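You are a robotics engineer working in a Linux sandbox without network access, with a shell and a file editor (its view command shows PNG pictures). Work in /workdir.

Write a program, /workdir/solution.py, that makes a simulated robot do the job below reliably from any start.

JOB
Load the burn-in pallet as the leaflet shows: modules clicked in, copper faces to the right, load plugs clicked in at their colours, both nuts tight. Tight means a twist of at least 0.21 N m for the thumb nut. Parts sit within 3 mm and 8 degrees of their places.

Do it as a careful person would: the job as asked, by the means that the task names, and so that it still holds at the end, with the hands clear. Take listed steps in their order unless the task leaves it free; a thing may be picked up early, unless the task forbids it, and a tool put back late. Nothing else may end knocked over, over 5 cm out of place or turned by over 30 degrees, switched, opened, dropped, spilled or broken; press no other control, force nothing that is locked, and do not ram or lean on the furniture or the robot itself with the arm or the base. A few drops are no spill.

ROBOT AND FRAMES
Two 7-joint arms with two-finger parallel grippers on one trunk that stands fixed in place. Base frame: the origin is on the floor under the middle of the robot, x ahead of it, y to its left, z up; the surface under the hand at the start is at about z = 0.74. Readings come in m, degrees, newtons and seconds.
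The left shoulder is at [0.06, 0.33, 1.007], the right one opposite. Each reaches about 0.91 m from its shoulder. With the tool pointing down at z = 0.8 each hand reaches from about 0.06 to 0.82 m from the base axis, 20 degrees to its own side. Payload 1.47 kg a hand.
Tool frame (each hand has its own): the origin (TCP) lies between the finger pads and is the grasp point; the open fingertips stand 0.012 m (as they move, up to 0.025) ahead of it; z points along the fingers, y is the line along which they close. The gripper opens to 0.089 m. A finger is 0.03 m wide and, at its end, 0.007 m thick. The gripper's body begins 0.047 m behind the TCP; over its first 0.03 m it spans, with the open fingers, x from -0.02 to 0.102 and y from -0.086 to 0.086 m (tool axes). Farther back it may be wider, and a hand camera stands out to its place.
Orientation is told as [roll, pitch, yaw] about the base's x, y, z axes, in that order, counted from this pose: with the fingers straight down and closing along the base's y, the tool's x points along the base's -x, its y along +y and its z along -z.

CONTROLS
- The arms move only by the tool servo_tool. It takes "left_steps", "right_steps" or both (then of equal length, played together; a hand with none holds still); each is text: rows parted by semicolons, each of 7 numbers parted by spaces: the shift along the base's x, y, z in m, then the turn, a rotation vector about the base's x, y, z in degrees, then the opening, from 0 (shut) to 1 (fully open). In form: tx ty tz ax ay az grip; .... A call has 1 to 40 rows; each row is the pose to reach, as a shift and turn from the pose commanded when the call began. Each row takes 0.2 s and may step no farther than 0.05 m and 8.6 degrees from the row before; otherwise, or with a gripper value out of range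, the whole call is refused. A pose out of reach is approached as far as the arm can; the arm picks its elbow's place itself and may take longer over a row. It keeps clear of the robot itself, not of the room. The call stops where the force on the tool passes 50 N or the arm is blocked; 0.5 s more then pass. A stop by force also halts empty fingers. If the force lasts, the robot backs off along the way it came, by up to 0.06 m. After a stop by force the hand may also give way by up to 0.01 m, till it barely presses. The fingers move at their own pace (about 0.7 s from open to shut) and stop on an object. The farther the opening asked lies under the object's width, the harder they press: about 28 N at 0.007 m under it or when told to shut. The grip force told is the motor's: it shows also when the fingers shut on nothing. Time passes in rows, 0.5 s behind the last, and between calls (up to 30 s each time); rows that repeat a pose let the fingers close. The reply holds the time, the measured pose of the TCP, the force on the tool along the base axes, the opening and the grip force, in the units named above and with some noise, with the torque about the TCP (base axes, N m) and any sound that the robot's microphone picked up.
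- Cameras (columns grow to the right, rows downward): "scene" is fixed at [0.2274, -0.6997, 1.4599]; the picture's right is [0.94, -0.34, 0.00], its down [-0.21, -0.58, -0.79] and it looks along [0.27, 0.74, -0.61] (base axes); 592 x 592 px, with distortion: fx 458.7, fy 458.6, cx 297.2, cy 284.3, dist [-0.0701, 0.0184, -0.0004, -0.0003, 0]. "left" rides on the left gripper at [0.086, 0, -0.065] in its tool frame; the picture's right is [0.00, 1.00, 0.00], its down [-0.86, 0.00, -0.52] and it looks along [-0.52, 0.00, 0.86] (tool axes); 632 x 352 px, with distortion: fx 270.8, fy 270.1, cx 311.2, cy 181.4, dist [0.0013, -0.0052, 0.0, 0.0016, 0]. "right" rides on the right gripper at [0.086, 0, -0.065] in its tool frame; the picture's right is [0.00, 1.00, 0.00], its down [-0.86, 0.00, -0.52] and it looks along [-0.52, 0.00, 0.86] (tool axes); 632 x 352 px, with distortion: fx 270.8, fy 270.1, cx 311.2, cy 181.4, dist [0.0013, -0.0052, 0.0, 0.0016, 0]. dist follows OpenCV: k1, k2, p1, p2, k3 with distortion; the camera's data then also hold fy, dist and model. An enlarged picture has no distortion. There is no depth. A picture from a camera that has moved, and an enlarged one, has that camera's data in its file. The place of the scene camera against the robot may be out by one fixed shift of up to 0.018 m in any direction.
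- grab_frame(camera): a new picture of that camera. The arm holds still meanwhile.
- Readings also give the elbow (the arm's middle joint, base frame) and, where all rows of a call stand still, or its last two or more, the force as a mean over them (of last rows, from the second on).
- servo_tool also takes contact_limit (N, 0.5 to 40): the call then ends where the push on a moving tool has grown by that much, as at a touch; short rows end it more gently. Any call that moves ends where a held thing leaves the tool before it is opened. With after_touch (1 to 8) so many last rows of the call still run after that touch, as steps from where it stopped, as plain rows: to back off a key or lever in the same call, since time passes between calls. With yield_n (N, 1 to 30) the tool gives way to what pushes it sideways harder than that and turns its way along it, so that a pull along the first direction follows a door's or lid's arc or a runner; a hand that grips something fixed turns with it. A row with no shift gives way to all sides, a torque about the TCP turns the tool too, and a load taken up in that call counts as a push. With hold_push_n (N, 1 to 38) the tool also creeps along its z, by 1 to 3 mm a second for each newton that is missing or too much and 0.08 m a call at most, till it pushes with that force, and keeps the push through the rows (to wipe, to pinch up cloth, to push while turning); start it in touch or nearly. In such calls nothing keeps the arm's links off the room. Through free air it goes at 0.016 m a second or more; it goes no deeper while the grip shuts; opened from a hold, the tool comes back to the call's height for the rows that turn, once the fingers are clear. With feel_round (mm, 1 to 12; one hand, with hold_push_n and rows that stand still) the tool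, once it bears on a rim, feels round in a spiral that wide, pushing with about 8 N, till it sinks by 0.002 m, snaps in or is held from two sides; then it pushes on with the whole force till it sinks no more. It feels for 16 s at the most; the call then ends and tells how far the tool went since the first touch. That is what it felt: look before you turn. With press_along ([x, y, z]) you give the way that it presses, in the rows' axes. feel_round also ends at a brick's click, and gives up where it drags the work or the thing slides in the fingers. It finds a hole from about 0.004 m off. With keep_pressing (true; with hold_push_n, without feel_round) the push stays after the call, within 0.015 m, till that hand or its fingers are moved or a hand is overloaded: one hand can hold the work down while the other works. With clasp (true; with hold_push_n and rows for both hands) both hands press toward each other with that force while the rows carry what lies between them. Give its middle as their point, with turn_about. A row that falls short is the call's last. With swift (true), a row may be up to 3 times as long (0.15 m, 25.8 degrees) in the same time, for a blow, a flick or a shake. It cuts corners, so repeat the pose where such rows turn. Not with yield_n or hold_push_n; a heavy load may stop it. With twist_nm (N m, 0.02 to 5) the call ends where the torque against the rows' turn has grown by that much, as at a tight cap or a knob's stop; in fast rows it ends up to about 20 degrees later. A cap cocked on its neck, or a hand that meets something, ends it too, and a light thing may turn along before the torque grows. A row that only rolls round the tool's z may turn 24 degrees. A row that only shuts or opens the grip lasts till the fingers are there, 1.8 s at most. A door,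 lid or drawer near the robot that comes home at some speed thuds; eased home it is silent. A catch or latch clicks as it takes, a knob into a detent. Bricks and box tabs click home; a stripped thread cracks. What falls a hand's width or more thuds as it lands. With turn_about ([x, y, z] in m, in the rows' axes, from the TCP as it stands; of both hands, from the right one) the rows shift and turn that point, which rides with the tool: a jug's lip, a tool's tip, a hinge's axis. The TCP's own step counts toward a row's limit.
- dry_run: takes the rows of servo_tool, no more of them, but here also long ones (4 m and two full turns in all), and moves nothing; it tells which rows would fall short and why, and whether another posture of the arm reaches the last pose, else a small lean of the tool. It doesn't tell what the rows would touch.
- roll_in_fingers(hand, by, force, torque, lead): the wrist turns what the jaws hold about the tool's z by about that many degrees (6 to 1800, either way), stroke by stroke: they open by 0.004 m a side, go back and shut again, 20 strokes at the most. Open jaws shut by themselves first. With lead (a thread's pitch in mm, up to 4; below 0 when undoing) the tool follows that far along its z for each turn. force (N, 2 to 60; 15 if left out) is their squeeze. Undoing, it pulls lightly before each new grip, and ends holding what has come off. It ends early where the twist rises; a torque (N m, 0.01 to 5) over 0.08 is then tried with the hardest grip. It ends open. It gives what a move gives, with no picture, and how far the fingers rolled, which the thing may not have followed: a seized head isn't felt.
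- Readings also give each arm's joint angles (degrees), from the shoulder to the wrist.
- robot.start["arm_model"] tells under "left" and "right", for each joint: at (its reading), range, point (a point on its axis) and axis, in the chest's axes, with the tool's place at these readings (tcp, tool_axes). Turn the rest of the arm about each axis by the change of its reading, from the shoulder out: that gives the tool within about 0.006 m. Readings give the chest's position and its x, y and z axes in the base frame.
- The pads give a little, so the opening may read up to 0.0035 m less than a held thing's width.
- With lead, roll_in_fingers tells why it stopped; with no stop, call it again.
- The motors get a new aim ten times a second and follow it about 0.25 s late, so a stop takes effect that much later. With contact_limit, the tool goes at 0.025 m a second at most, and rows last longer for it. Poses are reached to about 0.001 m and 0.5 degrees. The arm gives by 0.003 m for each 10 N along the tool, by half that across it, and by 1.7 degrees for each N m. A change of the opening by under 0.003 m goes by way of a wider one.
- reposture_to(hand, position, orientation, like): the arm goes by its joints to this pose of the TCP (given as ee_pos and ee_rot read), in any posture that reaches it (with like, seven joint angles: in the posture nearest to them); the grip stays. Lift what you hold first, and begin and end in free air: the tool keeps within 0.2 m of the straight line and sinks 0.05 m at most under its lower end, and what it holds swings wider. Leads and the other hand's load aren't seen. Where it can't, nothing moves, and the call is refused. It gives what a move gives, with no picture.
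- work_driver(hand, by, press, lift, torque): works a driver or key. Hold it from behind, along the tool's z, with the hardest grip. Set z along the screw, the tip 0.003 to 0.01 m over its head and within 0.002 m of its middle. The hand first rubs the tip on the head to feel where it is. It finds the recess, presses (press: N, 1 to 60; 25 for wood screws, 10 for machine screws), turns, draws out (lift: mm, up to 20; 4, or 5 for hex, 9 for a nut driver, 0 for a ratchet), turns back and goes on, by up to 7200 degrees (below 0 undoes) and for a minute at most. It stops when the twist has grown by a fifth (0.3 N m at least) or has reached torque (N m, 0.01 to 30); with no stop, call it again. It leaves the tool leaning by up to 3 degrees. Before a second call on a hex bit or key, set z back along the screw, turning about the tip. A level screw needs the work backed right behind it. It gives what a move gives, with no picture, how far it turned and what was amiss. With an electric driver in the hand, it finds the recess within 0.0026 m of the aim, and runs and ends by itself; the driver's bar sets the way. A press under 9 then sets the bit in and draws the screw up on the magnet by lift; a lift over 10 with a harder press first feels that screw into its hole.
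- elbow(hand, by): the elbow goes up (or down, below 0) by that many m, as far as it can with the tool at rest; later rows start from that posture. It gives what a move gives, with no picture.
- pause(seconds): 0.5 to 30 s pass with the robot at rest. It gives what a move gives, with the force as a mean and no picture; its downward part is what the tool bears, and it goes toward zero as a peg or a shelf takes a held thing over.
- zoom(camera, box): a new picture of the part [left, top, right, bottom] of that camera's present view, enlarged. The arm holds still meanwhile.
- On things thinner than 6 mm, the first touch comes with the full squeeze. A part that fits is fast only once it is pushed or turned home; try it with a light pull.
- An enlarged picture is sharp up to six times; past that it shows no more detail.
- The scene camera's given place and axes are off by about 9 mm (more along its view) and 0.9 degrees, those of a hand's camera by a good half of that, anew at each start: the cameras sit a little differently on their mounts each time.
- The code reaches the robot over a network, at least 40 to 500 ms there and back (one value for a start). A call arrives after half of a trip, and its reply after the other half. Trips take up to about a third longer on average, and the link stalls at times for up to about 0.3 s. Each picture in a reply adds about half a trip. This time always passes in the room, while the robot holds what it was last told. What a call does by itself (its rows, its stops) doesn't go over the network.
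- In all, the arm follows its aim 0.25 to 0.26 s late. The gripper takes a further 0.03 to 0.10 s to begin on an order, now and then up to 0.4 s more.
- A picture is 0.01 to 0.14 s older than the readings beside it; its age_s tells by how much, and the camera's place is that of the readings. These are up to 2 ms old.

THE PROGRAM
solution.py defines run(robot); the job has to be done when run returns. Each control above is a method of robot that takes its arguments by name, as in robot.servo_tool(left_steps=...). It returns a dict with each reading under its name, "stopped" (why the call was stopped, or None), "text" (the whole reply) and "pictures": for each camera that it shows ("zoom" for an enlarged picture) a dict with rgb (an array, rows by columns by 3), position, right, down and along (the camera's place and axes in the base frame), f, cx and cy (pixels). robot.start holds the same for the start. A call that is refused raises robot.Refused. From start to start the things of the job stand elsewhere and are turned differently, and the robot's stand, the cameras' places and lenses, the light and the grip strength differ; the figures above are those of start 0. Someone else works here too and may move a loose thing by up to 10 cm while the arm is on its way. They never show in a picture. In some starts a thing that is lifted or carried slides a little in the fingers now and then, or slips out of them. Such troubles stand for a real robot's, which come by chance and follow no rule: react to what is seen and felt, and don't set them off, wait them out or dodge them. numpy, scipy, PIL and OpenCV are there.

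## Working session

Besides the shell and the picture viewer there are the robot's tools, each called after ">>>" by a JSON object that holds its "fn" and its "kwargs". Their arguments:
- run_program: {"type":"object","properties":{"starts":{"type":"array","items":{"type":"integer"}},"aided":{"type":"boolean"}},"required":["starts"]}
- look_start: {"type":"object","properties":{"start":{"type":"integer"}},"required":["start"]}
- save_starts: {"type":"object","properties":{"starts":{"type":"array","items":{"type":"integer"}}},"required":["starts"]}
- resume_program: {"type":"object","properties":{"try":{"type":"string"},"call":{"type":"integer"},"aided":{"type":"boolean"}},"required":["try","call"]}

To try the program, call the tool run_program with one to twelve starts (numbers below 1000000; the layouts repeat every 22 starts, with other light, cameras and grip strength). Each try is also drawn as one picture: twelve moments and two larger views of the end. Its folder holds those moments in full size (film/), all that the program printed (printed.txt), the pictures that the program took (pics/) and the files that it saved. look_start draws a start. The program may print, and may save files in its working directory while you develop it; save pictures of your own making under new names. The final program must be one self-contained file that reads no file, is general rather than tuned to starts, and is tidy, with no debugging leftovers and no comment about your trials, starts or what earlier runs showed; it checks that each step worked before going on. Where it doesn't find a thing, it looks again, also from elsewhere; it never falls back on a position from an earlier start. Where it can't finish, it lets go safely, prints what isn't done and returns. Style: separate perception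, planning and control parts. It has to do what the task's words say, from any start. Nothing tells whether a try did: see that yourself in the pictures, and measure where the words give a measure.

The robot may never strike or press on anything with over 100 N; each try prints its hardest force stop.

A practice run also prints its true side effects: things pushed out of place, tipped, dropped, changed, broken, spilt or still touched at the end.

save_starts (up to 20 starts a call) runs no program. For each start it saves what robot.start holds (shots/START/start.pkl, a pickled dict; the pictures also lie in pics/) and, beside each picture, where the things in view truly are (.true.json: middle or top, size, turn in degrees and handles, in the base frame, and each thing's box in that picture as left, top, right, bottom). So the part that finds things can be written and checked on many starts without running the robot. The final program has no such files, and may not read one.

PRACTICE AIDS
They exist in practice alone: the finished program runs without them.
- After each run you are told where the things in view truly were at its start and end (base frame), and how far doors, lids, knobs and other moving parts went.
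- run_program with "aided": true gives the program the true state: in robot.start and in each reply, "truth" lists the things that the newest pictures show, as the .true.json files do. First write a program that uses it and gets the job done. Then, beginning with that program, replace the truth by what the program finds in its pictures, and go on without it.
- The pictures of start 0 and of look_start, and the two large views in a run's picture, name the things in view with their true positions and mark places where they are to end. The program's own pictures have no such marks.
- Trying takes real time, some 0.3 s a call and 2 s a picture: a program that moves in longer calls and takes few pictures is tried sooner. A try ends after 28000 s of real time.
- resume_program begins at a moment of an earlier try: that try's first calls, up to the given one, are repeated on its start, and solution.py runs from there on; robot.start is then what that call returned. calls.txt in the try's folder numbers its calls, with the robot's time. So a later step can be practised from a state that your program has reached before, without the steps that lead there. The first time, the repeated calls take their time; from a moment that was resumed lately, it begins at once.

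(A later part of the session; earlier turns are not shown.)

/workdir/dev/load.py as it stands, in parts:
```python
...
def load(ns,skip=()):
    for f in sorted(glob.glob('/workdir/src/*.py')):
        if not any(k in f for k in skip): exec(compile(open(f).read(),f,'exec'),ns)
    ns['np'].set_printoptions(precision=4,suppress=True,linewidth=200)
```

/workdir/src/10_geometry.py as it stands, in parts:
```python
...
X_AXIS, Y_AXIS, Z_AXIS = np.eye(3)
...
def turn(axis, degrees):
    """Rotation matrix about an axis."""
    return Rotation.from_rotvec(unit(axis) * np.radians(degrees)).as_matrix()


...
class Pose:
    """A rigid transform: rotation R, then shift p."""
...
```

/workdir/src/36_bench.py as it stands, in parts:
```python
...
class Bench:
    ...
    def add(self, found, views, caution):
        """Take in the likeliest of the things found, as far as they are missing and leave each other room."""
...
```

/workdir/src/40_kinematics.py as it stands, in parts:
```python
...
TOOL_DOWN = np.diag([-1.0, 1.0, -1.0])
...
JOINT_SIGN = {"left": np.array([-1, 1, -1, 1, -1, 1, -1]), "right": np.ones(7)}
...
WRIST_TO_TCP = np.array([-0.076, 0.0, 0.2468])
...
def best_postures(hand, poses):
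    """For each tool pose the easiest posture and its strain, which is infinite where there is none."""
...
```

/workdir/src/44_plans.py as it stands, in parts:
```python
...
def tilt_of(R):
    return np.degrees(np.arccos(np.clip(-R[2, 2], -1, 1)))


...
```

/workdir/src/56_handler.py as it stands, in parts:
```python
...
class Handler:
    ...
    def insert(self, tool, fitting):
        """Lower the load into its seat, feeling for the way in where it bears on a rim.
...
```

```bash
cd /workdir; cat src/44_plans.py
```

```text
# =============================================================================
# Planning: carrying a part from place to place
# =============================================================================

# The gap between open pad and part, the margin kept from everything else, and the cost of making do with them.
CLEARANCES = ((0.008, 0.005, 0.0), (0.005, 0.004, 0.5), (0.003, 0.002, 1.5))
HOVER = 0.03
LEANS = (0, -7, 7, -14, 14)
HANDY_SPOT = np.array([0.42, 0.0])
RELAY_COST, FAILURE_COST = 5.0, 2.5


@dataclass
class Stop:
    """One end of a carry: the poses of part and tool, how wide the fingers open there, and the shift that
    draws them off the part."""
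    part: Pose
    tool: Pose
    opening: float
    way_out: np.ndarray

    @property
    def gate(self):
        return self.tool.shifted(self.way_out)

    def moved(self, change):
        return Stop(change * self.part, change * self.tool, self.opening, change.R @ self.way_out)


@dataclass
class Carry:
    hand: str
    grasp: Pose
    width: float
    pick: Stop
    place: Stop
    cost: float
    use: str


def tilt_of(R):
    return np.degrees(np.arccos(np.clip(-R[2, 2], -1, 1)))


def sinking(points, relief, floor, level=0.9 * OVER_BENCH * MM):
    """How deep the deepest of some points lies in a relief that is nowhere lower than a level."""
    return (np.maximum(FINE_CHART.lookup(relief, points), level) + floor - points[..., 2]).max(axis=-1)


def count_near(poses, others):
    """For each pose, how many of some others lie near it."""
    p, R = np.array([pose.p for pose in poses]), np.array([pose.R for pose in poses])
    return sum((np.linalg.norm(p - other.p, axis=1) < 0.03) & ((R * other.R).sum(axis=(1, 2)) > 2.7) for other in others)


class Site:
    """A place for a part, and what it costs to hold the part there with each grip.

    The fingers may close along a line that slopes by the sine skew at most. Tool poses near those of
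    reaches that have failed cost more.
    """

    def __init__(self, kind, pose, reliefs, bench, fitting=None, leans=(0,), skew=0.2):
        self.kind, self.pose, self.reliefs, self.bench, self.fitting, self.skew = kind, pose, reliefs, bench, fitting, skew
        self.ways = list(grid(kind.twin_poses(pose) if kind.is_round or fitting else [pose], leans))
        self.grips, self._levels = grips_of(kind), {}

    def tool(self, way, grasp):
        """The tool's pose for a grasp, leaning sideways about the fingertips if that way does."""
        pose, lean = self.ways[way]
        tool = pose * grasp
        return tool.turned(turn(np.cross(tool.R[:, 1], Z_AXIS), lean), tool(0.018 * Z_AXIS)) if lean else tool

    def opening(self, way, width, level):
        return width + 2 * CLEARANCES[level][0] + 0.0005 * abs(self.ways[way][1])

    def way_out(self, way, grip):
        """The shift that draws the open fingers off the part, as steeply as the faces between them allow."""
        pose = self.ways[way][0]
        closing = pose.R @ grip.R[:, 1]
        if abs(closing[2]) < 0.15:
            return HOVER * Z_AXIS
        along = unit(Z_AXIS - closing[2] * closing)
        depth = (pose(self.kind.corners) @ along).max() - (pose(grip.bites) @ along).min()
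        return along * np.clip(depth + 0.035, HOVER, 0.08)

    def rate(self, grasps):
        """For each hand, way and grasp the cost of strain and tilt."""
        most, easy = (self.fitting.tilt + 3, 0.7 * self.fitting.tilt + 3) if self.fitting else (72, 50)
        upward = np.array([pose.R[2] for pose, _ in self.ways])
        skews = np.abs(upward @ np.array([grasp.R[:, 1] for grasp in grasps]).T)
        tilts = np.degrees(np.arccos(np.clip(-upward @ np.array([grasp.R[:, 2] for grasp in grasps]).T, -1, 1)))
        chosen = np.argwhere((skews < self.skew) & (tilts < most))
        tools = [self.tool(way, grasps[index]) for way, index in chosen]
        extra = (tilts / easy) ** 2 + (skews / 0.35) ** 2 + np.array([(lean / 8) ** 2 for _, lean in self.ways])[:, None]
        rise = HOVER + (self.fitting.entry * MM if self.fitting else HOVER)
        costs = {hand: np.full(tilts.shape, np.inf) for hand in SHOULDER}
        for hand in SHOULDER if tools else ():
            strain = best_postures(hand, [tool.raised(rise) for tool in tools])[1]
            strain = np.where(strain < (2.0 if self.fitting else 4.0), strain, np.inf)
            costs[hand][tuple(chosen.T)] = strain + FAILURE_COST * count_near(tools, self.bench.failed_reaches)
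        return {hand: cost + extra for hand, cost in costs.items()}

    @cached_property
    def strains(self):
        return self.rate([grip.grasp() for grip in self.grips])

    def levels(self, way, grip):
        """For each bite the widest of the clearances that leaves the hand room."""
        if (way, grip) not in self._levels:
            tool = self.tool(way, grip.grasp())
            shifts = (grip.bites - grip.bites[0]) @ (tool.R @ grip.R.T).T
            levels, way_out = np.full(len(shifts), len(CLEARANCES)), self.way_out(way, grip)
            for level in reversed(range(len(CLEARANCES))):
                points = tool(hand_points(self.opening(way, grip.width, level), grip.width))
                if way_out[:2].any():
                    points = np.vstack([points + share * way_out for share in (0, 0.15, 0.4, 1)])
                left = levels == level + 1
                levels[left] -= sinking(points + shifts[left, None], self.reliefs[level], self.bench.floor) < 0
            self._levels[way, grip] = levels
        return self._levels[way, grip]

    def options(self, grip, strains):
        """For each bite of a grip the least cost, and the way that gives it."""
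        penalties = np.array([cost for _, _, cost in CLEARANCES] + [np.inf])
        costs = np.full((len(self.ways), len(grip.bites)), np.inf)
        for way in np.argsort(strains)[:14]:
            if strains[way] + grip.costs[0] < (costs + grip.costs).min() + 0.5:
                costs[way] = strains[way] + penalties[self.levels(way, grip)]
        return costs.min(axis=0), costs.argmin(axis=0)

    def stop(self, way, grip, bite):
        opening = self.opening(way, grip.width, self.levels(way, grip)[bite])
        return Stop(self.ways[way][0], self.tool(way, grip.grasp(bite)), opening, self.way_out(way, grip))

    def stop_for(self, hand, grasp, width):
        """The best stop for a part that is already held, or None."""
        grip = Grip(grasp.R, grasp.p[None], np.zeros(1), width)
        costs, ways = self.options(grip, self.rate([grasp])[hand][:, 0])
        return self.stop(ways[0], grip, 0) if np.isfinite(costs[0]) else None


def carry_bounds(start, end):
    """The least that each hand and grip could cost between two sites, in rising order."""
    uses = ("fit",) if end.fitting else ("fit", "carry")
    own = np.array([grip.costs[0] if grip.use in uses else np.inf for grip in start.grips])
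    bounds = {hand: own + start.strains[hand].min(axis=0) + end.strains[hand].min(axis=0) for hand in SHOULDER}
    return sorted((bound[index], hand, index) for hand, bound in bounds.items() for index in np.flatnonzero(bound < np.inf))


def plan_carry(start, end, limit=np.inf):
    """The cheapest carry between two sites that costs less than a limit, or None."""
    best = None
    for bound, hand, index in carry_bounds(start, end):
        if bound >= limit:
            break
        grip = start.grips[index]
        (picks, pick_ways), (places, place_ways) = (site.options(grip, site.strains[hand][:, index]) for site in (start, end))
        costs = grip.costs + picks + places
        bite = costs.argmin()
        if costs[bite] < limit:
            limit = costs[bite]
            stops = start.stop(pick_ways[bite], grip, bite), end.stop(place_ways[bite], grip, bite)
            best = Carry(hand, grip.grasp(bite), grip.width, *stops, limit, "fit" if end.fitting else "carry")
    return best


def turns_to_go(kind, R):
    """How many quarter turns in the fingers it takes to stand a part upright."""
    if any((R @ twin)[2, 2] > 0.5 for twin in kind.twins):
        return 0
    level_pinch = kind.is_round or any(pinch.axis != 2 and abs(R[2, pinch.axis]) < 0.5 for pinch in PINCHES[kind])
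    return 1 if abs(R[2, 2]) < 0.5 and level_pinch else 2


class Planner:
    """Plans for one part, among all else that is on the bench."""

    def __init__(self, bench, thing):
        self.bench, self.thing, self.kind = bench, thing, thing.kind
        self.reliefs = [bench.relief(margin, without=[thing]) for _, margin, _ in CLEARANCES]

    def site(self, pose, **options):
        return Site(self.kind, pose, self.reliefs, self.bench, **options)

    def start(self, leans=LEANS):
        """The site where the part lies now."""
        return self.site(self.thing.pose, leans=leans, skew=0.2 if self.kind.is_round else 0.75)

    def seat(self, x):
        fitting = FITTINGS[self.kind]
        return self.site(self.bench.pallet.pose * fitting.seat(x), fitting=fitting)

    def spare_sites(self, near, rests):
        """Sites on the bare bench, spread out round a point, where the part can be set down."""
        room, points = self.bench.free_spots(without=[self.thing]), CHART.points()
        merit = np.minimum(room, 0.08) - 0.12 * np.linalg.norm(points - near[:2], axis=2)
        merit[(room < 0.04) | (points[..., 0] < 0.3) | (points[..., 0] > 0.68)] = -np.inf
        outline = part_points(self.kind)
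        for _ in range(7):
            spot = points[np.unravel_index(merit.argmax(), merit.shape)]
            merit[np.linalg.norm(points - spot, axis=2) < 0.12] = -np.inf
            for rest in rests:
                for yaw in range(0, 360, 360 if self.kind.is_round and abs(rest[2, 2]) > 0.5 else 30):
                    pose = self.kind.resting(rest, *spot, self.bench.floor, yaw)
                    if CHART.lookup(room, pose(outline)).min() > 0.02:
                        yield self.site(pose)

    def direct(self, x, limit=np.inf):
        return plan_carry(self.start(leans=[0]), self.seat(x), limit)

    def relay(self, x, limit=np.inf):
        """The first leg of the cheapest way to a seat over a spare site, at the cost of both legs; or None."""
        if limit < RELAY_COST + 4:
            return None
        start, end, best = self.start(), self.seat(x), None
        rests = self.kind.rests if turns_to_go(self.kind, self.thing.pose.R) > 1 else self.kind.rests[:1]
        sites = self.spare_sites((self.thing.middle[:2] + end.pose.p[:2] + 2 * HANDY_SPOT) / 4, rests)
        bounds = [(site, carry_bounds(start, site), carry_bounds(site, end)) for site in sites]
        bounds = [(first[0][0] + second[0][0], first[0][0], site) for site, first, second in bounds if first and second]
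        for bound, first_bound, site in sorted(bounds, key=lambda entry: entry[0])[:25]:
            second = plan_carry(site, end, limit - RELAY_COST - first_bound) if bound + RELAY_COST < limit else None
            first = second and plan_carry(start, site, limit - RELAY_COST - second.cost)
            if first:
                first.cost += second.cost + RELAY_COST
                best, limit = first, first.cost - 0.3
        return best

    def slide(self, x, limit=np.inf):
        """The cheapest way to pull the part over the bench to where it can be lifted into a seat; or None."""
        if limit < RELAY_COST or all(grip.use != "slide" for grip in grips_of(self.kind)):
            return None
        start, end, best = self.start(), self.seat(x), None
        room = self.bench.free_spots(without=[self.thing])
        outline = self.thing.pose(part_points(self.kind))
        least_room = min(CHART.lookup(room, outline).min(), 0.012)
        pulls = [(strains[way, index] + start.grips[index].costs[0], hand, way, start.grips[index])
                 for hand, strains in start.strains.items() for way, index in np.argwhere(strains < np.inf)]
        pulls = [pull for pull in sorted(pulls, key=lambda pull: pull[0]) if start.levels(*pull[2:])[0] < len(CLEARANCES)]
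        for shift in map(np.array, grid(np.arange(-0.09, 0.02, 0.015), np.arange(-0.12, 0.121, 0.04), [0])):
            if not pulls or CHART.lookup(room, outline + np.linspace(0, 1, 12)[:, None, None] * shift).min() < least_room:
                continue
            own = RELAY_COST - 2 + 5 * np.linalg.norm(shift)
            site = self.site(self.thing.pose.shifted(shift), leans=LEANS)
            for cost, hand, way, grip in pulls[:4]:
                if site.levels(way, grip)[0] < len(CLEARANCES):
                    second = plan_carry(self.site(site.pose), end, limit - cost - own)
                    if second:
                        limit = cost + own + second.cost
                        stops = start.stop(way, grip, 0), site.stop(way, grip, 0)
                        best = Carry(hand, grip.grasp(), grip.width, *stops, limit, "slide")
                    break
        return best

    def improvement(self, x, limit):
        """As a last resort, a carry that leaves the part handier and nearer to upright; or None."""
        if limit < np.inf:
            return None
        start, now = self.start(), turns_to_go(self.kind, self.thing.pose.R)
        for turns in range(now + 1):
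            rests = [rest for rest in self.kind.rests if turns_to_go(self.kind, rest) == turns]
            best = None
            for site in itertools.islice(self.spare_sites(HANDY_SPOT, rests), 60):
                best = plan_carry(start, site, best.cost - 0.3 if best else np.inf) or best
            if best:
                return best
        return None

    def set_down(self, hand, grasp, width):
        """A stop on the bare bench for the part as it is held now, or None. If need be, it is left to tip over."""
        for rest in (*self.kind.rests, self.thing.pose.R):
            for site in self.spare_sites((self.thing.middle[:2] + HANDY_SPOT) / 2, [rest]):
                stop = site.stop_for(hand, grasp, width)
                if stop:
                    return stop
        return None

    def revisit(self):
        """A way to take hold of a part again in its seat, or None."""
        site = self.site(self.thing.pose, fitting=FITTINGS[self.kind])
        return plan_carry(site, site)


def plan_next(bench, things, x):
    """Which of some parts to take next toward a seat, and its carry; or None."""
    planners = [Planner(bench, thing) for thing in sorted(things, key=lambda thing: np.linalg.norm(thing.middle[:2] - HANDY_SPOT))]
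    chosen, best = None, None
    for method in (Planner.direct, Planner.slide, Planner.relay, Planner.improvement):
        for planner in planners if not best or method is Planner.direct else [chosen]:
            carry = method(planner, x, best.cost if best else np.inf)
            if carry:
                chosen, best = planner, carry
    return best and (chosen.thing, best)


def next_seat(bench, kind):
    """The seat to fill next, and the colour of its part if that has one. Far seats come first."""
    empty = bench.empty_seats(kind)
    if kind is PLUG:
        return next((bench.sockets[colour], colour) for colour in COLOURS if bench.sockets[colour] in empty)
    supply = np.mean([thing.middle for thing in bench.loose(kind)] or [bench.pallet.middle], axis=0)
    return max(empty, key=lambda x: np.linalg.norm(bench.pallet.pose(FITTINGS[kind].seat(x).p) - supply)), ""
```

```bash
cd /workdir; sed -n '205,232p' runs/019_start14/log.txt | cut -c1-330; echo ....;  sed -n '362,400p' runs/019_start14/log.txt | cut -c1-230; grep -ho "out of reach.*(row [0-9]*: [a-z ']*" runs/01[89]_start*/log.txt | sed 's/.*: //' | sort | uniq -c
```

```text
  #135 zoom l 
  = squared_by_pads actual d[-0.6  0.   0.1] r[-0.2 -0.2 -0.1] kept d[-0.6  0.   0. ] r[ 0.  -0.2  0. ] cpu0.0
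  #136 362s servo l n4  [451.3 214.4 789.3] [-0.1, -20.1, -158.3] F [ 0.5  0.4 -0.8] w42.2 q  
> set_down Stop(P(366.0 -148.6 788.0 y120.0 t70.0) o58)
  #137 368s servo l n25  [ 366.2 -148.7  920.8] [0.2, 69.9, 120.2] F [ 0.2  0.  -1.6] w42.2 q [  58    6   -1  134  173   30 -175] 
  #138 374s servo l n22 contact=3.0 [ 365.7 -148.3  817.9] [0.3, 69.9, 120.2] F [ 0.1  0.2 -0.9] w42.2 q [  62   21   -5  135  175   47 -175] 
  #139 zoom l 
  = pose_in_fingers n 304 same cpu0.0
  = look_at_load power module truth-est [0.4 0.1 0.6] yaw 120.0 tilt 90 cpu0.0
  #140 377s servo l n18 contact=3.0 [ 366.7 -149.3  788. ] [0.2, 69.9, 120.1] F [0.5 0.3 0.4] w42.2 q [  63   27   -6  134  175   51 -175] ["stopped in row 12 (left hand): the force on the tool changed by as much as was asked; the commanded pose now lies on the row's lin"]
  #141 378s servo l n2  [ 366.7 -149.2  788. ] [0.2, 69.9, 120.1] F [-0.1 -0.2 -0.2] w58.5 q  
  #142 382s servo l n12  [ 365.8 -148.6  871.1] [0.2, 70.0, 120.1] F [ 0.6 -0.3 -0.9] w58.5 q  
== ADVANCE power module call 142 t 382 real 536 cpu 87
  = plan_next -104 cpu0.2
> run power module@P(394.2 -155.5 785.0 y120.0 t90.0) Carry(fit left w20 c3.8 Stop(P(357.7 -176.5 791.4 y-150.0 t60.0) o36) Stop(P(562.0 66.0 800.1 y-0.7 t30.0) o36)) -104
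  #143 387s servo l n26  [ 362.5 -162.9  899.2] [4.6, 45.8, 166.8] F [-1.3 -0.3  1.1] w36.4 q [104  37 -35  96 143 -31 -87] ['left hand out of reach, approached as far as the arm can: row 15 (row 15: the arm would meet the other arm; short by 0.002 m and 6']
> park 
  #144 392s servo l n19  [ 299.3  550.6 1059.8] [0.0, 0.1, -144.8] F [0.9 0.7 0.8] w36.4 q [  67  -43  -67  106  140  -92 -140] 
  #145 397s repos l n1  [ 300.   550.3 1059.5] [0.2, 0.0, -144.9] F [ 0.  -0.1 -0.7] w36.4 q [-43 -29   0 129   0  80  -7] 
> park 
  #146 403s servo l n20  [350.8 -91.3 889.2] [0.5, 53.2, -149.1] F [-0.2  0.   0.2] w36.4 q [ 46  28  34 107 -64  86 138] ['left hand out of reach, approached as far as the arm can: row 18 (row 18: the arm would meet the other arm; short by 0.042 m and 3']
  #147 405s servo l n3  [350.9 -91.  889.4] [0.5, 53.2, -149.1] F [0.  0.2 0.1] w36.4 q  
!! MISHAP the way is blocked [ 357.7 -176.5  821.4]
> refresh [ 357.7 -176.5  821.4] power module
> look_round [ 357.7 -176.5  821.4]
> park 
  #148 409s servo l n18  [ 302.4  549.3 1059.9] [0.2, -0.4, -145.0] F [ 0.3 -0.6 -0.2] w36.4 q [ 27 -50 -45 126 -33  93  28] 
  #149 411s repos l n1  [ 299.7  550.3 1059.6] [0.0, 0.1, -145.1] F [-0.4  0.  -0.4] w36.4 q [-43 -30   0 129   0  80  -8] 
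....
  #224 645s servo r n15  [ 368.6 -171.2  924.2] [0.0, 9.9, -152.8] F [ 1.4 -0.3 -0.6] w0.1 q [ -1 -32  27 153  20  47 -15] 
  #225 zoom r 
  = follow_pallet True d[ 0.1 -0.1  0. ] r[ 0.  0. -0.] sup 0.84 n 1861
  = confirm heat sink True views 2 match 0.88 d[-0.   0.4  0. ] r[0.  0.  0.2] truth-est [-0.4 -0.   0. ] yaw -65.0 tilt 0 cpu0.2
  = confirm power module True views 3 match 0.80 d[0.1 0.4 0. ] r[ 0.  -0.   1.6] truth-est [-0.2  0.3  0. ] yaw 120.0 tilt 90 cpu0.2
  = add: lacking [] plug:0.92 plug:0.91
== ADVANCE power module call 225 t 645 real 758 cpu 103
  = plan_next -104 cpu7.0
> run power module@P(394.4 -155.9 785.0 y119.8 t90.0) Carry(carry left w20 c10.6 Stop(P(357.9 -176.8 796.6 y29.8 t20.0) o36) Stop(P(418.2 -269.9 782.1 y120.0 t70.0) o36)) -104
> park 
  #226 657s servo r n13  [ 299.4 -549.7 1059.8] [0.2, 0.1, 144.9] F [-0.5  0.6 -0.8] w0.1 q [-38 -30  -2 129  -1  80  -5] 
  #227 658s repos r n1  [ 300.1 -549.8 1059.9] [0.3, 0.1, 144.9] F [0.2 0.7 0. ] w0.1 q [-42 -30   0 129   0  80  -7] 
  #228 664s servo l n24  [348.9 -64.9 905.1] [-8.1, -14.8, 59.6] F [-0.5  0.4 -0.5] w36.4 q [  5  14  58 117 -34  60 -39] 
  #229 666s servo l n5  [ 357.9 -175.4  891.1] [0.1, -20.1, 29.8] F [-0.5  0.7  0.1] w36.4 q  
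  #230 668s servo l n4 contact=3.0 [ 357.8 -175.8  876.8] [0.0, -20.1, 29.8] F [0.8 0.  0.5] w36.4 q  
  #231 zoom l 
  = confirm power module True views 1 match 0.84 d[0.1 0.8 0. ] r[ 0.  -0.   0.4] truth-est [-0.3 -0.5  0. ] yaw 120.0 tilt 90 cpu0.1
  #232 673s servo l n20 contact=3.0 [ 358.2 -175.9  796. ] [0.0, -20.1, 30.3] F [-0.6 -0.4  0.2] w36.4 q [ 30  47  46  93 -57  68 -50] 
  #233 675s servo l n2  [ 358.4 -175.9  796.3] [0.0, -20.1, 30.3] F [0.  0.1 0.2] w19.9 q  
  #234 zoom l 
  = squared_by_pads actual d[-0.1 -0.1 -0.1] r[0.1 0.  0.1] kept d[-0.1  0.  -0.1] r[0. 0. 0.] cpu0.0
  #235 677s servo l n4  [ 357.8 -175.4  816. ] [0.0, -20.0, 30.3] F [ 0.1 -0.4 -1.3] w19.9 q  
> set_down Stop(P(418.2 -269.9 782.1 y120.0 t70.0) o36)
  #236 683s servo l n26  [ 418.2 -269.6  924.9] [-0.5, 70.0, 119.4] F [-0.9  0.4 -1.1] w19.9 q [   4   47   60  105 -159   26  121] 
  #237 689s servo l n24 contact=3.0 [ 418.5 -268.5  811.4] [-0.5, 70.0, 119.4] F [-0.2 -0.3 -0.5] w19.9 q [   7   62   56  104 -174   35  124] 
  #238 zoom l 
  = pose_in_fingers n 291 same cpu0.0
  = look_at_load power module truth-est [0.  0.3 0.5] yaw -150.0 tilt 0 cpu0.0
  #239 692s servo l n18 contact=3.0 [ 418.3 -269.6  781.8] [-0.4, 70.0, 119.5] F [ 0.2  0.1 -1.3] w19.9 q [  -9  111   80  104 -175   40   70] ['the left forearm leant on something, up to 26 N', "stopped in row 12 (left hand): the
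  #240 694s servo l n2  [ 418.4 -269.6  781.8] [-0.5, 70.0, 119.5] F [0.  0.  0.1] w35.9 q  
  #241 696s servo l n7  [ 417.8 -269.6  823.5] [-0.5, 70.0, 119.4] F [ 0.6  0.4 -0.7] w35.9 q  
== ADVANCE power module call 241 t 696 real 807 cpu 111
  = plan_next -104 cpu0.3
> run power module@P(424.0 -280.0 740.0 y-150.0 t0.0) Carry(fit left w20 c2.4 Stop(P(420.8 -274.5 782.1 y120.0 t30.0) o36) Stop(P(562.1 65.6 800.1 y179.3 t30.0) o36)) -104
  #242 699s servo l n10  [ 420.1 -273.9  898.1] [0.3, 29.9, 120.0] F [ 0.3  0.4 -0.1] w35.9 q  
  #243 703s servo l n15 contact=3.0 [ 421.  -274.5  829.2] [0.2, 29.9, 120.1] F [0.3 0.1 0. ] w35.9 q [   6   80   82   91 -100   59   43] 
  #244 zoom l 
  = confirm power module True views 1 match 0.86 d[-0.1  0.6  0. ] r[ 0.   0.  -0.3] truth-est [0.1 0.4 0. ] yaw -150.0 tilt 0 cpu0.1
  #245 707s servo l n13 contact=3.0 [ 421.1 -273.   781. ] [0.3, 29.9, 120.1] F [-0.7 -0.7  0.8] w35.9 q [   6   84   79   91 -105   55   44] 
     25 joint 
      2 the arm is stretched
     22 the arm would meet the other arm
      2 the arm would meet the robot's body
```

```bash
cd /workdir; cat > dev/v2.py <<'E'
import pickle,glob,sys,re,numpy as np
sys.path.insert(0,'/workdir/dev')
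exec(''.join(open(f).read()+'\n' for f in sorted(glob.glob('/workdir/src/*.py'))))
np.set_printoptions(precision=2,suppress=True,linewidth=200)
rows=[]
for d in sorted(glob.glob('/workdir/runs/01[4-9]_start*')+glob.glob('/workdir/runs/02*_start*')):
    try: f=open(d+'/replies.pkl','rb')
    except: continue
    while True:
        try: n,name,kw,r=pickle.load(f)
        except EOFError: break
        if name=='zoom' or name=='grab_frame': continue
        h=kw.get('hand') or ('left' if 'left_steps' in kw else 'right')
        R=Rotation.from_euler("xyz",r[h+'_ee_rot'],degrees=True).as_matrix()@TOOL_DOWN
        P=Pose(r[h+'_ee_pos'],R); q=np.array(r[h+'_joint angles'])
        R6=R@np.diag([-1.,-1,1])@turn(Z_AXIS,-q[6]*JOINT_SIGN[h][6]); w=P.p-R6@WRIST_TO_TCP
        s=np.array([1,1 if h=='right' else -1,1])
        why=re.findall(r"out of reach.*?\(row \d+: ([a-z '0-9]*)",r['text']); lean=re.findall(r"the \w+ \w+ (?:leant|struck|touched)[^\n]*",r['text'])
        rows.append(dict(d=d[-11:],n=n,h=h,P=P,q=q*JOINT_SIGN[h],w=w*s,tcp=P.p*s,back=(P.p-.2468*R[:,2])*s,e=np.array(r[h+'_elbow'])*s,why=why[0] if why else '',lean=lean,tilt=tilt_of(R)))
pickle.dump([{k:v for k,v in x.items() if k!='P'}|dict(p=x['P'].p,R=x['P'].R) for x in rows],open('/tmp/rows.pkl','wb'))
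print(len(rows))
def show(x):
    qq,st=best_postures(x['h'],[x['P']])
    print(x['d'],x['n'],x['h'][0],'tcp',x['tcp'],'back',x['back'],'w',x['w'],'e',x['e'],'t%.0f'%x['tilt'],np.int32(x['q']),np.int32(qq[0]*JOINT_SIGN[x['h']]),'%.1f'%st[0],x['why'][-14:],x['lean'] or '')
for x in rows:
    if x['lean']: show(x)
print()
for x in rows:
    if 'meet' in x['why']: show(x)
print('low elbows')
for x in sorted(rows,key=lambda x:x['e'][2])[:14]: show(x)
E
python3 dev/v2.py | cut -c1-250
```

```text
7287
019_start14 239 l tcp [0.42 0.27 0.78] back [0.3  0.07 0.87] w [0.36 0.03 0.84] e [ 0.33 -0.32  0.89] t70 [  9 111 -80 104 175  40 -70] [-13  92 -69 104  -3 -56  80] 0.9  ['the left forearm leant on something, up to 26 N']

/017_start4 140 l tcp [ 0.35 -0.32  0.89] back [ 0.21 -0.41  1.07] w [ 0.16 -0.43  1.01] e [-0.19 -0.49  1.02] t44 [-23 -87  85 180  75  44  10] [ 155 -145  -40  158  -25 -154 -160] inf e robot's body 
/017_start4 274 r tcp [ 0.33 -0.21  0.89] back [ 0.16 -0.16  1.06] w [ 0.16 -0.23  1.08] e [ 0.07 -0.54  1.21] t47 [-96  53 143 175 -84  71 114] [-178 -144  -44  156  -35 -153 -160] inf e robot's body 
/018_start6 428 l tcp [ 0.34 -0.09  0.91] back [ 0.17 -0.1   1.08] w [ 0.22 -0.13  1.13] e [-0.11 -0.08  1.  ] t46 [-133   96  116  151   93  -64 -162] [ -30  -29  -20  164   66   25 -112] 1.0 e robot's body 
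019_start11 325 r tcp [0.32 0.17 0.89] back [0.19 0.24 1.08] w [0.19 0.17 1.11] e [ 0.14 -0.15  1.23] t38 [ 61  30  17  94 -46  76 127] [104  33 -35  96 -19  64 112] 0.2  the other arm 
019_start11 328 r tcp [0.31 0.09 0.89] back [0.17 0.17 1.06] w [0.17 0.11 1.1 ] e [ 0.14 -0.2   1.26] t44 [ 45  21  34 112 -54  78 136] [119  25 -47 115 -28  61 120] 0.2  the other arm 
019_start11 341 r tcp [0.32 0.14 0.9 ] back [0.19 0.22 1.09] w [0.16 0.15 1.1 ] e [-0.01 -0.13  1.22] t39 [-59 -38 124 101  -8  62 -69] [ 97  27 -25 100 -28  67 -56] 0.1  the other arm 
019_start11 346 r tcp [0.32 0.14 0.89] back [0.19 0.22 1.09] w [0.16 0.15 1.1 ] e [-0.01 -0.13  1.22] t39 [-59 -38 124 102  -8  61 -68] [ 99  27 -28 101 -26  66 -56] 0.1  the other arm 
019_start11 360 r tcp [0.32 0.09 0.89] back [0.17 0.18 1.07] w [0.17 0.11 1.1 ] e [ 0.14 -0.2   1.26] t45 [ 46  22  33 111 -54  79 136] [118  25 -46 114 -28  61 120] 0.2  the other arm 
019_start11 363 r tcp [0.32 0.09 0.89] back [0.17 0.17 1.07] w [0.18 0.11 1.1 ] e [ 0.14 -0.2   1.26] t44 [ 45  21  33 112 -54  78 136] [117  24 -46 114 -28  61 120] 0.2  the other arm 
019_start11 376 r tcp [0.31 0.14 0.9 ] back [0.18 0.22 1.09] w [0.16 0.15 1.1 ] e [-0.01 -0.14  1.22] t39 [-57 -37 123 104  -8  60 -68] [102  26 -31 103 -26  65 -56] 0.1  the other arm 
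019_start11 381 r tcp [0.31 0.14 0.9 ] back [0.18 0.22 1.09] w [0.16 0.14 1.1 ] e [-0.01 -0.14  1.23] t38 [-57 -37 123 104  -8  60 -67] [103  27 -32 103 -25  64 -56] 0.1  the other arm 
019_start11 394 r tcp [0.31 0.09 0.89] back [0.17 0.17 1.06] w [0.17 0.11 1.1 ] e [ 0.14 -0.2   1.26] t44 [ 44  22  35 112 -54  79 137] [118  25 -47 115 -28  61 120] 0.2  the other arm 
019_start11 397 r tcp [0.31 0.09 0.89] back [0.16 0.17 1.06] w [0.17 0.11 1.1 ] e [ 0.14 -0.2   1.26] t44 [ 45  21  34 112 -54  78 137] [119  25 -48 115 -27  61 120] 0.2  the other arm 
019_start11 410 r tcp [0.32 0.14 0.9 ] back [0.18 0.22 1.09] w [0.16 0.15 1.1 ] e [-0.01 -0.14  1.22] t39 [-58 -38 123 102  -8  61 -68] [101  27 -30 101 -26  66 -56] 0.1  the other arm 
019_start11 415 r tcp [0.32 0.14 0.89] back [0.19 0.22 1.09] w [0.16 0.15 1.1 ] e [-0.   -0.13  1.22] t39 [-60 -37 126 102 -10  62 -67] [ 98  27 -26 100 -27  66 -56] 0.1  the other arm 
019_start14 119 l tcp [ 0.41 -0.14  0.89] back [ 0.22 -0.15  1.05] w [ 0.17 -0.11  1.  ] e [-0.15 -0.16  1.13] t50 [  28  -64  -91  159 -112   17   37] [ 25  21 -86 160 -69 -61  32] 0.7 e robot's body 
019_start14 143 l tcp [0.36 0.16 0.9 ] back [0.2  0.1  1.07] w [0.17 0.18 1.07] e [ 0.04 -0.12  1.22] t46 [-104   37   35   96 -143  -31   87] [-133   36   72  129   13    7  -72] 0.2  the other arm 
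019_start14 146 l tcp [0.35 0.09 0.89] back [0.18 0.19 1.04] w [0.18 0.13 1.08] e [ 0.16 -0.18  1.25] t53 [ -46   28  -34  107   64   86 -138] [-117   33   49  110   30   62 -119] 0.3  the other arm 
019_start14 158 l tcp [0.35 0.09 0.9 ] back [0.18 0.19 1.04] w [0.18 0.13 1.09] e [ 0.16 -0.19  1.25] t53 [ -44   28  -36  106   64   87 -138] [-117   32   48  110   32   62 -119] 0.3  the other arm 
019_start14 161 l tcp [0.35 0.09 0.9 ] back [0.18 0.19 1.04] w [0.18 0.13 1.09] e [ 0.16 -0.18  1.25] t53 [ -44   28  -37  107   64   87 -138] [-118   32   50  111   31   62 -119] 0.3  the other arm 
019_start14 174 l tcp [0.34 0.09 0.92] back [0.17 0.18 1.07] w [0.15 0.11 1.08] e [-0.06 -0.15  1.21] t53 [  45  -43 -109  113   14   57   51] [-105   22   33  111   41   68   32] 0.2  the other arm 
019_start14 179 l tcp [0.34 0.09 0.92] back [0.17 0.18 1.07] w [0.15 0.11 1.08] e [-0.05 -0.15  1.21] t52 [  45  -42 -109  114   14   57   50] [-106   22   34  111   41   68   32] 0.2  the other arm 
019_start14 193 l tcp [0.35 0.09 0.9 ] back [0.18 0.19 1.04] w [0.18 0.13 1.09] e [ 0.16 -0.19  1.25] t53 [ -43   28  -37  107   64   86 -138] [-117   31   49  111   32   61 -119] 0.3  the other arm 
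019_start14 196 l tcp [0.35 0.09 0.9 ] back [0.18 0.19 1.04] w [0.18 0.13 1.09] e [ 0.16 -0.19  1.25] t53 [ -43   27  -37  107   64   86 -138] [-117   31   48  111   32   62 -119] 0.3  the other arm 
019_start14 209 l tcp [0.34 0.09 0.92] back [0.17 0.18 1.07] w [0.15 0.11 1.08] e [-0.06 -0.15  1.21] t52 [  44  -42 -109  114   14   57   51] [-105   22   33  111   42   68   32] 0.2  the other arm 
019_start14 214 l tcp [0.34 0.09 0.91] back [0.17 0.18 1.06] w [0.15 0.11 1.08] e [-0.05 -0.14  1.21] t52 [  45  -42 -109  114   14   56   51] [-103   22   30  111   43   69   32] 0.2  the other arm 
low elbows
019_start14 239 l tcp [0.42 0.27 0.78] back [0.3  0.07 0.87] w [0.36 0.03 0.84] e [ 0.33 -0.32  0.89] t70 [  9 111 -80 104 175  40 -70] [-13  92 -69 104  -3 -56  80] 0.9  ['the left forearm leant on something, up to 26 N']
019_start14 240 l tcp [0.42 0.27 0.78] back [0.3  0.07 0.87] w [0.36 0.03 0.84] e [ 0.33 -0.32  0.89] t70 [  9 111 -80 104 175  40 -70] [-13  92 -69 104  -3 -56  80] 0.9  
/018_start6 185 l tcp [ 0.43 -0.08  0.9 ] back [ 0.31 -0.04  1.12] w [ 0.38 -0.07  1.15] e [ 0.08 -0.04  0.96] t29 [ -94  104  121  118   89  -94 -175] [ 26 -18 -68 143  16  29 -72] 0.1 joint 6 
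/017_start0 485 r tcp [ 0.5  -0.38  0.89] back [ 0.29 -0.36  1.02] w [ 0.26 -0.42  0.99] e [-0.03 -0.61  0.96] t57 [-118   98   85  163 -144   63   61] [-78  26  78 167  22 -56 -32] 0.9  
/018_start6 272 l tcp [ 0.46 -0.14  0.9 ] back [ 0.44 -0.26  1.12] w [ 0.45 -0.2   1.15] e [ 0.32 -0.46  0.96] t29 [  35  104 -121  119  -89  -94  175] [-84 -18  67 143 -16  29  72] 0.1 joint 6 
019_start14 241 l tcp [0.42 0.27 0.82] back [0.3  0.07 0.91] w [0.36 0.03 0.9 ] e [ 0.36 -0.32  0.96] t70 [  7  97 -78 107 169  41 -79] [-83  59  33 109   6 -54 -32] 0.2  
/017_start0 484 r tcp [ 0.49 -0.38  0.89] back [ 0.29 -0.36  1.02] w [ 0.26 -0.42  0.99] e [-0.04 -0.61  0.96] t57 [-119   98   85  163 -144   63   61] [-79  26  79 167  22 -56 -32] 0.9  
/018_start6 390 l tcp [ 0.47 -0.14  0.9 ] back [ 0.44 -0.26  1.12] w [ 0.45 -0.2   1.15] e [ 0.32 -0.46  0.96] t29 [  35  104 -121  118  -89  -94  175] [-85 -19  68 143 -15  29  72] 0.1 joint 6 
/017_start0 517 r tcp [ 0.5  -0.38  0.89] back [ 0.29 -0.36  1.02] w [ 0.26 -0.42  0.99] e [-0.04 -0.61  0.96] t57 [-118   98   86  163 -143   63   61] [-79  25  79 167  22 -55 -32] 0.9  
/017_start0 518 r tcp [ 0.5  -0.38  0.89] back [ 0.29 -0.36  1.02] w [ 0.26 -0.42  0.99] e [-0.04 -0.61  0.96] t57 [-118   97   85  163 -144   63   61] [-78  26  79 167  22 -56 -32] 0.9  
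/017_start0 520 r tcp [ 0.59 -0.5   0.89] back [ 0.56 -0.71  1.02] w [ 0.49 -0.71  1.01] e [ 0.15 -0.61  0.96] t57 [-81 100 102  80 -45  92 -79] [ -50   43   18   81   36   87 -128] 0.2  
/017_start0 521 r tcp [ 0.59 -0.5   0.89] back [ 0.56 -0.71  1.02] w [ 0.49 -0.71  1.01] e [ 0.15 -0.61  0.96] t57 [-81 100 102  80 -45  92 -79] [ -50   44   19   81   36   87 -128] 0.2  
019_start15 281 l tcp [ 0.46 -0.06  0.91] back [ 0.43 -0.23  1.08] w [ 0.43 -0.17  1.14] e [ 0.32 -0.46  0.97] t44 [  35  102 -116  122  -90  -74  175] [-109  -31   82  145  -22   14   80] 0.2  
/017_start0 507 r tcp [ 0.5  -0.38  0.89] back [ 0.29 -0.36  1.02] w [ 0.26 -0.42  0.99] e [-0.03 -0.61  0.97] t57 [-118   96   85  163 -144   62   62] [-78  26  78 167  22 -56 -32] 0.9  
```

```bash
cd /workdir; cat src/42_grasps.py; cat > dev/v3.py <<'E'
import pickle,glob,sys,re,numpy as np
exec(''.join(open(f).read()+'\n' for f in sorted(glob.glob('/workdir/src/*.py'))))
np.set_printoptions(precision=2,suppress=True,linewidth=200)
rows=pickle.load(open('/tmp/rows.pkl','rb'))
def show(x):
    qq,st=best_postures(x['h'],[Pose(x['p'],x['R'])])
    print(x['d'],x['n'],x['h'][0],'tcp',x['tcp'],'back',x['back'],'w',x['w'],'e',x['e'],'t%.0f'%x['tilt'],np.int32(x['q']),np.int32(qq[0]*JOINT_SIGN[x['h']]),'%.1f'%st[0],x['why'][-14:],x['lean'] or '')
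last=None;k=0
for x in sorted(rows,key=lambda x:x['w'][2]):
    key=(x['d'],tuple(np.round(x['tcp'][:2]/.03)))
    if key in globals().setdefault('seen',set()): continue
    seen.add(key); show(x); k+=1
    if k>22: break
E
python3 dev/v3.py | cut -c1-220
```

```text
# =============================================================================
# Planning: grasps
# =============================================================================

GRIPPER_BODY = np.array([((-22, -53, -80), (31, 53, -45)), ((-38, -55, -170), (38, 55, -80)),
                         ((78, -14, -100), (100, 14, -66)), ((95, -14, -95), (108, 14, -76)),
                         ((31, -14, -125), (90, 14, -88)), ((-57, -30, -118), (-33, 30, -82)),
                         ((-38, -38, -230), (38, 38, -170))]) * MM
WRIST_SWEEP = 0.131
PAD_HALF_WIDTH, PAD_LENGTH, OVER_BENCH = 15.5, 26.0, 2.5


@dataclass(frozen=True)
class Pinch:
    """Where the fingers may pinch a part: the closing axis; the box between the pads (mm); whether the
    hold is good for putting the part in, only for carrying it, or only for sliding it over the bench;
    and the axes that may be upright when it is picked up or put down."""
    axis: int
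    low: tuple
    high: tuple
    use: str = "fit"
    uprights: tuple = (0, 1, 2)


PINCHES = {
    MODULE: (Pinch(0, (-10, -22, 4), (10, 22, 42)), Pinch(2, (-10, -22, 0), (10, 22, 42), "carry")),
    SINK: (Pinch(1, (-19, -20.4, 34), (19, 20.4, 54)), Pinch(0, (-19, -20, 20), (19, 20, 54), "carry")),
    PLUG: (Pinch(0, (-16, -8, 0), (16, 8, 28)), Pinch(1, (-16, -8, 0), (16, 8, 28)),
           *(Pinch(2, (x - 4, -2, -14), (x + 4, 2, 28), "carry", (1,)) for x in PIN_X)),
    SLEEVE: (Pinch(1, (-3, -11, 0), (3, 11, 66)),),
    BAR: tuple(Pinch(1, (x - 22, -14, 0), (x + 22, 14, 12), "slide" if x else "fit") for x in range(-140, 141, 70)),
    NUT: (Pinch(1, (-3, -15, 2), (3, 15, 18)),),
}


def shell(boxes, spacing):
    """Points all over the faces of boxes."""
    faces = []
    for low, high in boxes:
        ticks = [np.linspace(a, b, int(np.ceil((b - a) / spacing)) + 1) for a, b in zip(low, high)]
        points = np.stack(np.meshgrid(*ticks), axis=-1).reshape(-1, 3)
        faces.append(points[((points == low) | (points == high)).any(axis=1)])
    return np.vstack(faces)


@lru_cache
def body_points():
    wrist = [ring(60) * radius - z * Z_AXIS for radius, z in ((0.09, 0.19), (0.12, 0.215), (WRIST_SWEEP, 0.25))]
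    return np.vstack([shell(GRIPPER_BODY[[0, 2, 3]], 0.009), shell(GRIPPER_BODY[[1, 4, 5, 6]], 0.016), *wrist])


@lru_cache
def part_points(kind):
    return shell([np.array([kind.low, kind.high]) * MM], 0.01)


@lru_cache(maxsize=64)
def hand_points(opening, width):
    """The surface of a hand whose fingers shut from an opening to a width, in the tool frame."""
    pads = finger_boxes(width)
    return np.vstack([body_points(), shell(finger_boxes(opening), 0.008), shell(pads[[0, len(pads) // 2]], 0.008)])


@dataclass(eq=False)
class Grip:
    """One way of turning the hand to a part, with all the bites that it can take there, the best first."""
    R: np.ndarray
    bites: np.ndarray
    costs: np.ndarray
    width: float
    use: str = "fit"

    def grasp(self, bite=0):
        """The tool's pose in the part's frame."""
        return Pose(self.bites[bite], self.R)


def rate_bites(kind, pinch, R):
    """Places for the fingertips (mm) that leave room for whatever the part rests on: how much of the part
    the pads cover there, and what pinching it off centre costs."""
    middle = np.add(pinch.low, pinch.high) / 2
    ticks = [[middle[k]] if k == pinch.axis else np.arange(pinch.low[k] + 0.5, pinch.high[k]) for k in range(3)]
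    face = np.array(list(grid(*ticks))) - middle
    local = face @ R
    tips = np.array(list(grid(np.arange(-22, 23, 2.0), [0], local[:, 2].min() + np.arange(4, 38, 1 + len(face) // 900))))
    reach = middle + tips @ R.T + PAD_HALF_WIDTH * np.abs(R[:, 0]) * np.sign(R[:, 2])
    bounds = np.where(R[:, 2] > 0, kind.high, (*kind.low[:2], pinch.low[2]))
    inside = ((bounds - reach) * np.sign(R[:, 2]) > OVER_BENCH) | (np.abs(R[:, 2]) < 0.3)
    tips = tips[inside[:, pinch.uprights].all(axis=1)]
    behind = tips[:, None, 2] - local[:, 2]
    covered = (np.abs(local[:, 0] - tips[:, None, 0]) < PAD_HALF_WIDTH - 1) & (behind > 0) & (behind < PAD_LENGTH)
    cover = covered.sum(axis=1)
    centres = covered @ face / np.maximum(cover, 1)[:, None]
    lever, aside = np.linalg.norm(centres[:, :2], axis=1), centres @ R[:, 0] - tips[:, 0]
    return middle + tips @ R.T, cover, (lever / 4) ** 2 + (aside / 10) ** 2 + 0.01 * (tips[:, 2] - local[:, 2].min())


@lru_cache
def grips_of(kind):
    """All the grips on a kind of part, ten degrees apart."""
    grips = []
    for pinch in PINCHES[kind]:
        width, turns = (pinch.high[pinch.axis] - pinch.low[pinch.axis]) * MM, []
        for side, angle in grid(SIDES, range(0, 360, 10)):
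            closing = side * np.eye(3)[pinch.axis]
            approach = turn(closing, angle) @ (X_AXIS if pinch.axis == 2 else -Z_AXIS)
            turns.append(np.column_stack([np.cross(closing, approach), closing, approach]))
        rated = [rate_bites(kind, pinch, R) for R in turns]
        most = max(cover.max(initial=0) for _, cover, _ in rated)
        for R, (tips, cover, costs) in zip(turns, rated):
            costs = costs + 3 * (1 - cover / most) ** 2 + (pinch.use != "fit")
            order = np.flatnonzero((cover > 0.2 * most) & (costs < 5))
            order = order[np.argsort(costs[order])]
            order = np.hstack([order[:20], order[20::1 + len(order) // 25]])
            bites = tips[order] * MM - fingertip(width) * R[:, 2]
            body = (body_points() @ R.T + bites[:, None]) / MM
            free = ~((body > np.subtract(kind.low, 8)) & (body < np.add(kind.high, 8))).all(axis=2).any(axis=1)
            if free.any():
                grips.append(Grip(R, bites[free], costs[order][free], width, pinch.use))
    return grips
019_start15 451 l tcp [0.44 0.16 0.77] back [0.25 0.06 0.89] w [0.21 0.06 0.83] e [ 0.2  -0.1   1.14] t60 [-56  53 -12 114 -43 -56  19] [-108   67   52  124  -10  -33  -56] 0.4  
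019_start14 523 l tcp [ 0.6  -0.27  0.77] back [ 0.4  -0.33  0.89] w [ 0.36 -0.31  0.83] e [ 0.3  -0.4   1.17] t60 [ 22  48 -22 139  13 -60  19] [ 44  60 -46 140   3 -57  48] 0.4  
019_start14 239 l tcp [0.42 0.27 0.78] back [0.3  0.07 0.87] w [0.36 0.03 0.84] e [ 0.33 -0.32  0.89] t70 [  9 111 -80 104 175  40 -70] [-13  92 -69 104  -3 -56  80] 0.9  ['the left forearm leant on something, up to 26 N
019_start10 327 r tcp [0.45 0.02 0.8 ] back [ 0.23 -0.    0.92] w [0.2  0.02 0.86] e [ 0.27 -0.17  1.15] t60 [ 30  53  38 125  57 -80 -24] [ 67  42   0 129  66 -56  -8] 0.3  
/017_start2 224 l tcp [0.6  0.28 0.77] back [0.48 0.14 0.93] w [0.45 0.1  0.87] e [ 0.25 -0.11  1.07] t50 [-49  68   2  68   8  -7 -10] [-50  68   2  68  -2  -7   0] 0.1  
/017_start5 221 l tcp [0.61 0.27 0.77] back [0.47 0.14 0.93] w [0.48 0.07 0.88] e [ 0.25 -0.11  1.08] t50 [-49  66   9  71  30  -7 -38] [-52  65   7  73   0  -8  -8] 0.0  
019_start11 557 r tcp [0.41 0.19 0.8 ] back [0.24 0.11 0.96] w [0.19 0.11 0.9 ] e [ 0.   -0.07  1.14] t51 [-70 -56 137 110  75 -11 -11] [113  55 -53 121  14 -11  48] 0.3  
/017_start0 252 r tcp [0.44 0.23 0.77] back [0.34 0.06 0.93] w [0.27 0.08 0.9 ] e [ 0.3  -0.19  1.12] t50 [ 22  59  47 109  32 -36 -63] [ 50  47   3 113  -7 -30   0] 0.1  
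019_start15 468 r tcp [ 0.76 -0.28  0.77] back [ 0.6  -0.29  0.96] w [ 0.54 -0.31  0.91] e [ 0.3  -0.31  1.17] t40 [  4  46  -2 104 -12 -10  12] [  4  46   0 104   0 -10   0] 0.0  
/017_start0 244 r tcp [ 0.87 -0.15  0.77] back [ 0.75 -0.29  0.93] w [ 0.68 -0.26  0.91] e [ 0.36 -0.33  1.02] t50 [ -4  78  28  45  24  27 -74] [ -5  79  33  46  18  26 -72] 2.1  
/017_start5 271 r tcp [ 0.79 -0.39  0.77] back [ 0.63 -0.37  0.96] w [ 0.57 -0.39  0.92] e [ 0.32 -0.34  1.15] t40 [ -1  50  -7  95 -21  -5  27] [ 1 50 -7 96  0 -5  8] 0.0  
/017_start0 266 l tcp [ 0.52 -0.12  0.8 ] back [ 0.33 -0.13  0.96] w [ 0.3  -0.18  0.92] e [ 0.1  -0.11  1.2 ] t50 [  88  -43 -123  149   -5  -31  -48] [-65  31  23 145 -38 -38  -8] 0.2  
/017_start3 231 r tcp [ 0.75 -0.22  0.77] back [ 0.59 -0.22  0.96] w [ 0.55 -0.27  0.92] e [ 0.3  -0.25  1.17] t40 [ 21  47 -18 102 -27  -8  43] [ 23  47 -14 104   1  -9  16] 0.0  
/017_start2 203 r tcp [0.42 0.11 0.79] back [ 0.34 -0.03  0.98] w [ 0.28 -0.06  0.94] e [ 0.22 -0.23  1.24] t40 [ 24  30  27 136   7 -23 -24] [ 32  29  15 135  -8 -23  -8] 0.0  
019_start13 163 l tcp [ 0.47 -0.36  0.79] back [ 0.59 -0.56  0.87] w [ 0.55 -0.56  0.94] e [ 0.3  -0.44  1.15] t70 [ 26  51  -2  88 -32 103 156] [ 47  55 -29  89 -17  95 144] 0.3  
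/017_start0 297 l tcp [ 0.52 -0.18  0.8 ] back [ 0.33 -0.18  0.96] w [ 0.32 -0.25  0.94] e [ 0.11 -0.08  1.16] t50 [  89  -54 -111  152   17  -41  -68] [-49  28  16 151 -28 -45  -8] 0.1  
/018_start7 206 r tcp [0.56 0.18 0.81] back [0.39 0.09 0.97] w [0.34 0.14 0.94] e [ 0.11 -0.06  1.12] t50 [-93 -59 139  87 112   0 -65] [ 73  50 -27 104  16 -16  16] 0.1  
019_start14 140 l tcp [0.37 0.15 0.79] back [ 0.25 -0.05  0.87] w [ 0.26 -0.03  0.94] e [ 0.15 -0.17  1.24] t70 [ -63   27    6  134 -175   51  175] [  0  85 -61 134   3 -70  72] 0.8  
019_start14 377 r tcp [0.37 0.09 0.79] back [ 0.26 -0.11  0.87] w [ 0.27 -0.08  0.94] e [ 0.16 -0.2   1.26] t70 [  53   22   -3  142  168   55 -175] [-10  83  59 143  -8 -69 -72] 0.8  
019_start14 376 r tcp [0.38 0.09 0.79] back [ 0.26 -0.11  0.87] w [ 0.27 -0.08  0.94] e [ 0.16 -0.2   1.26] t70 [  53   23   -3  142  168   55 -175] [-11  83  59 143  -8 -69 -72] 0.8  
019_start14 466 r tcp [0.46 0.01 0.8 ] back [0.24 0.02 0.92] w [ 0.26 -0.05  0.95] e [-0.06 -0.07  1.09] t60 [-55 -69 106 138 -30  -9 114] [ 61  45   7 121  74 -60 -16] 0.4  
/018_start4 513 l tcp [ 0.84 -0.35  0.77] back [ 0.71 -0.35  0.99] w [ 0.65 -0.35  0.95] e [ 0.34 -0.34  1.11] t30 [ 2 58 -1 72  0 19  2] [ 4 58 -3 72  3 19  0] 0.0  
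019_start14 465 r tcp [0.46 0.02 0.8 ] back [0.25 0.02 0.92] w [ 0.26 -0.05  0.95] e [-0.06 -0.07  1.1 ] t60 [-55 -69 106 138 -31  -9 114] [ 62  45   6 121  74 -59 -16] 0.4  
```

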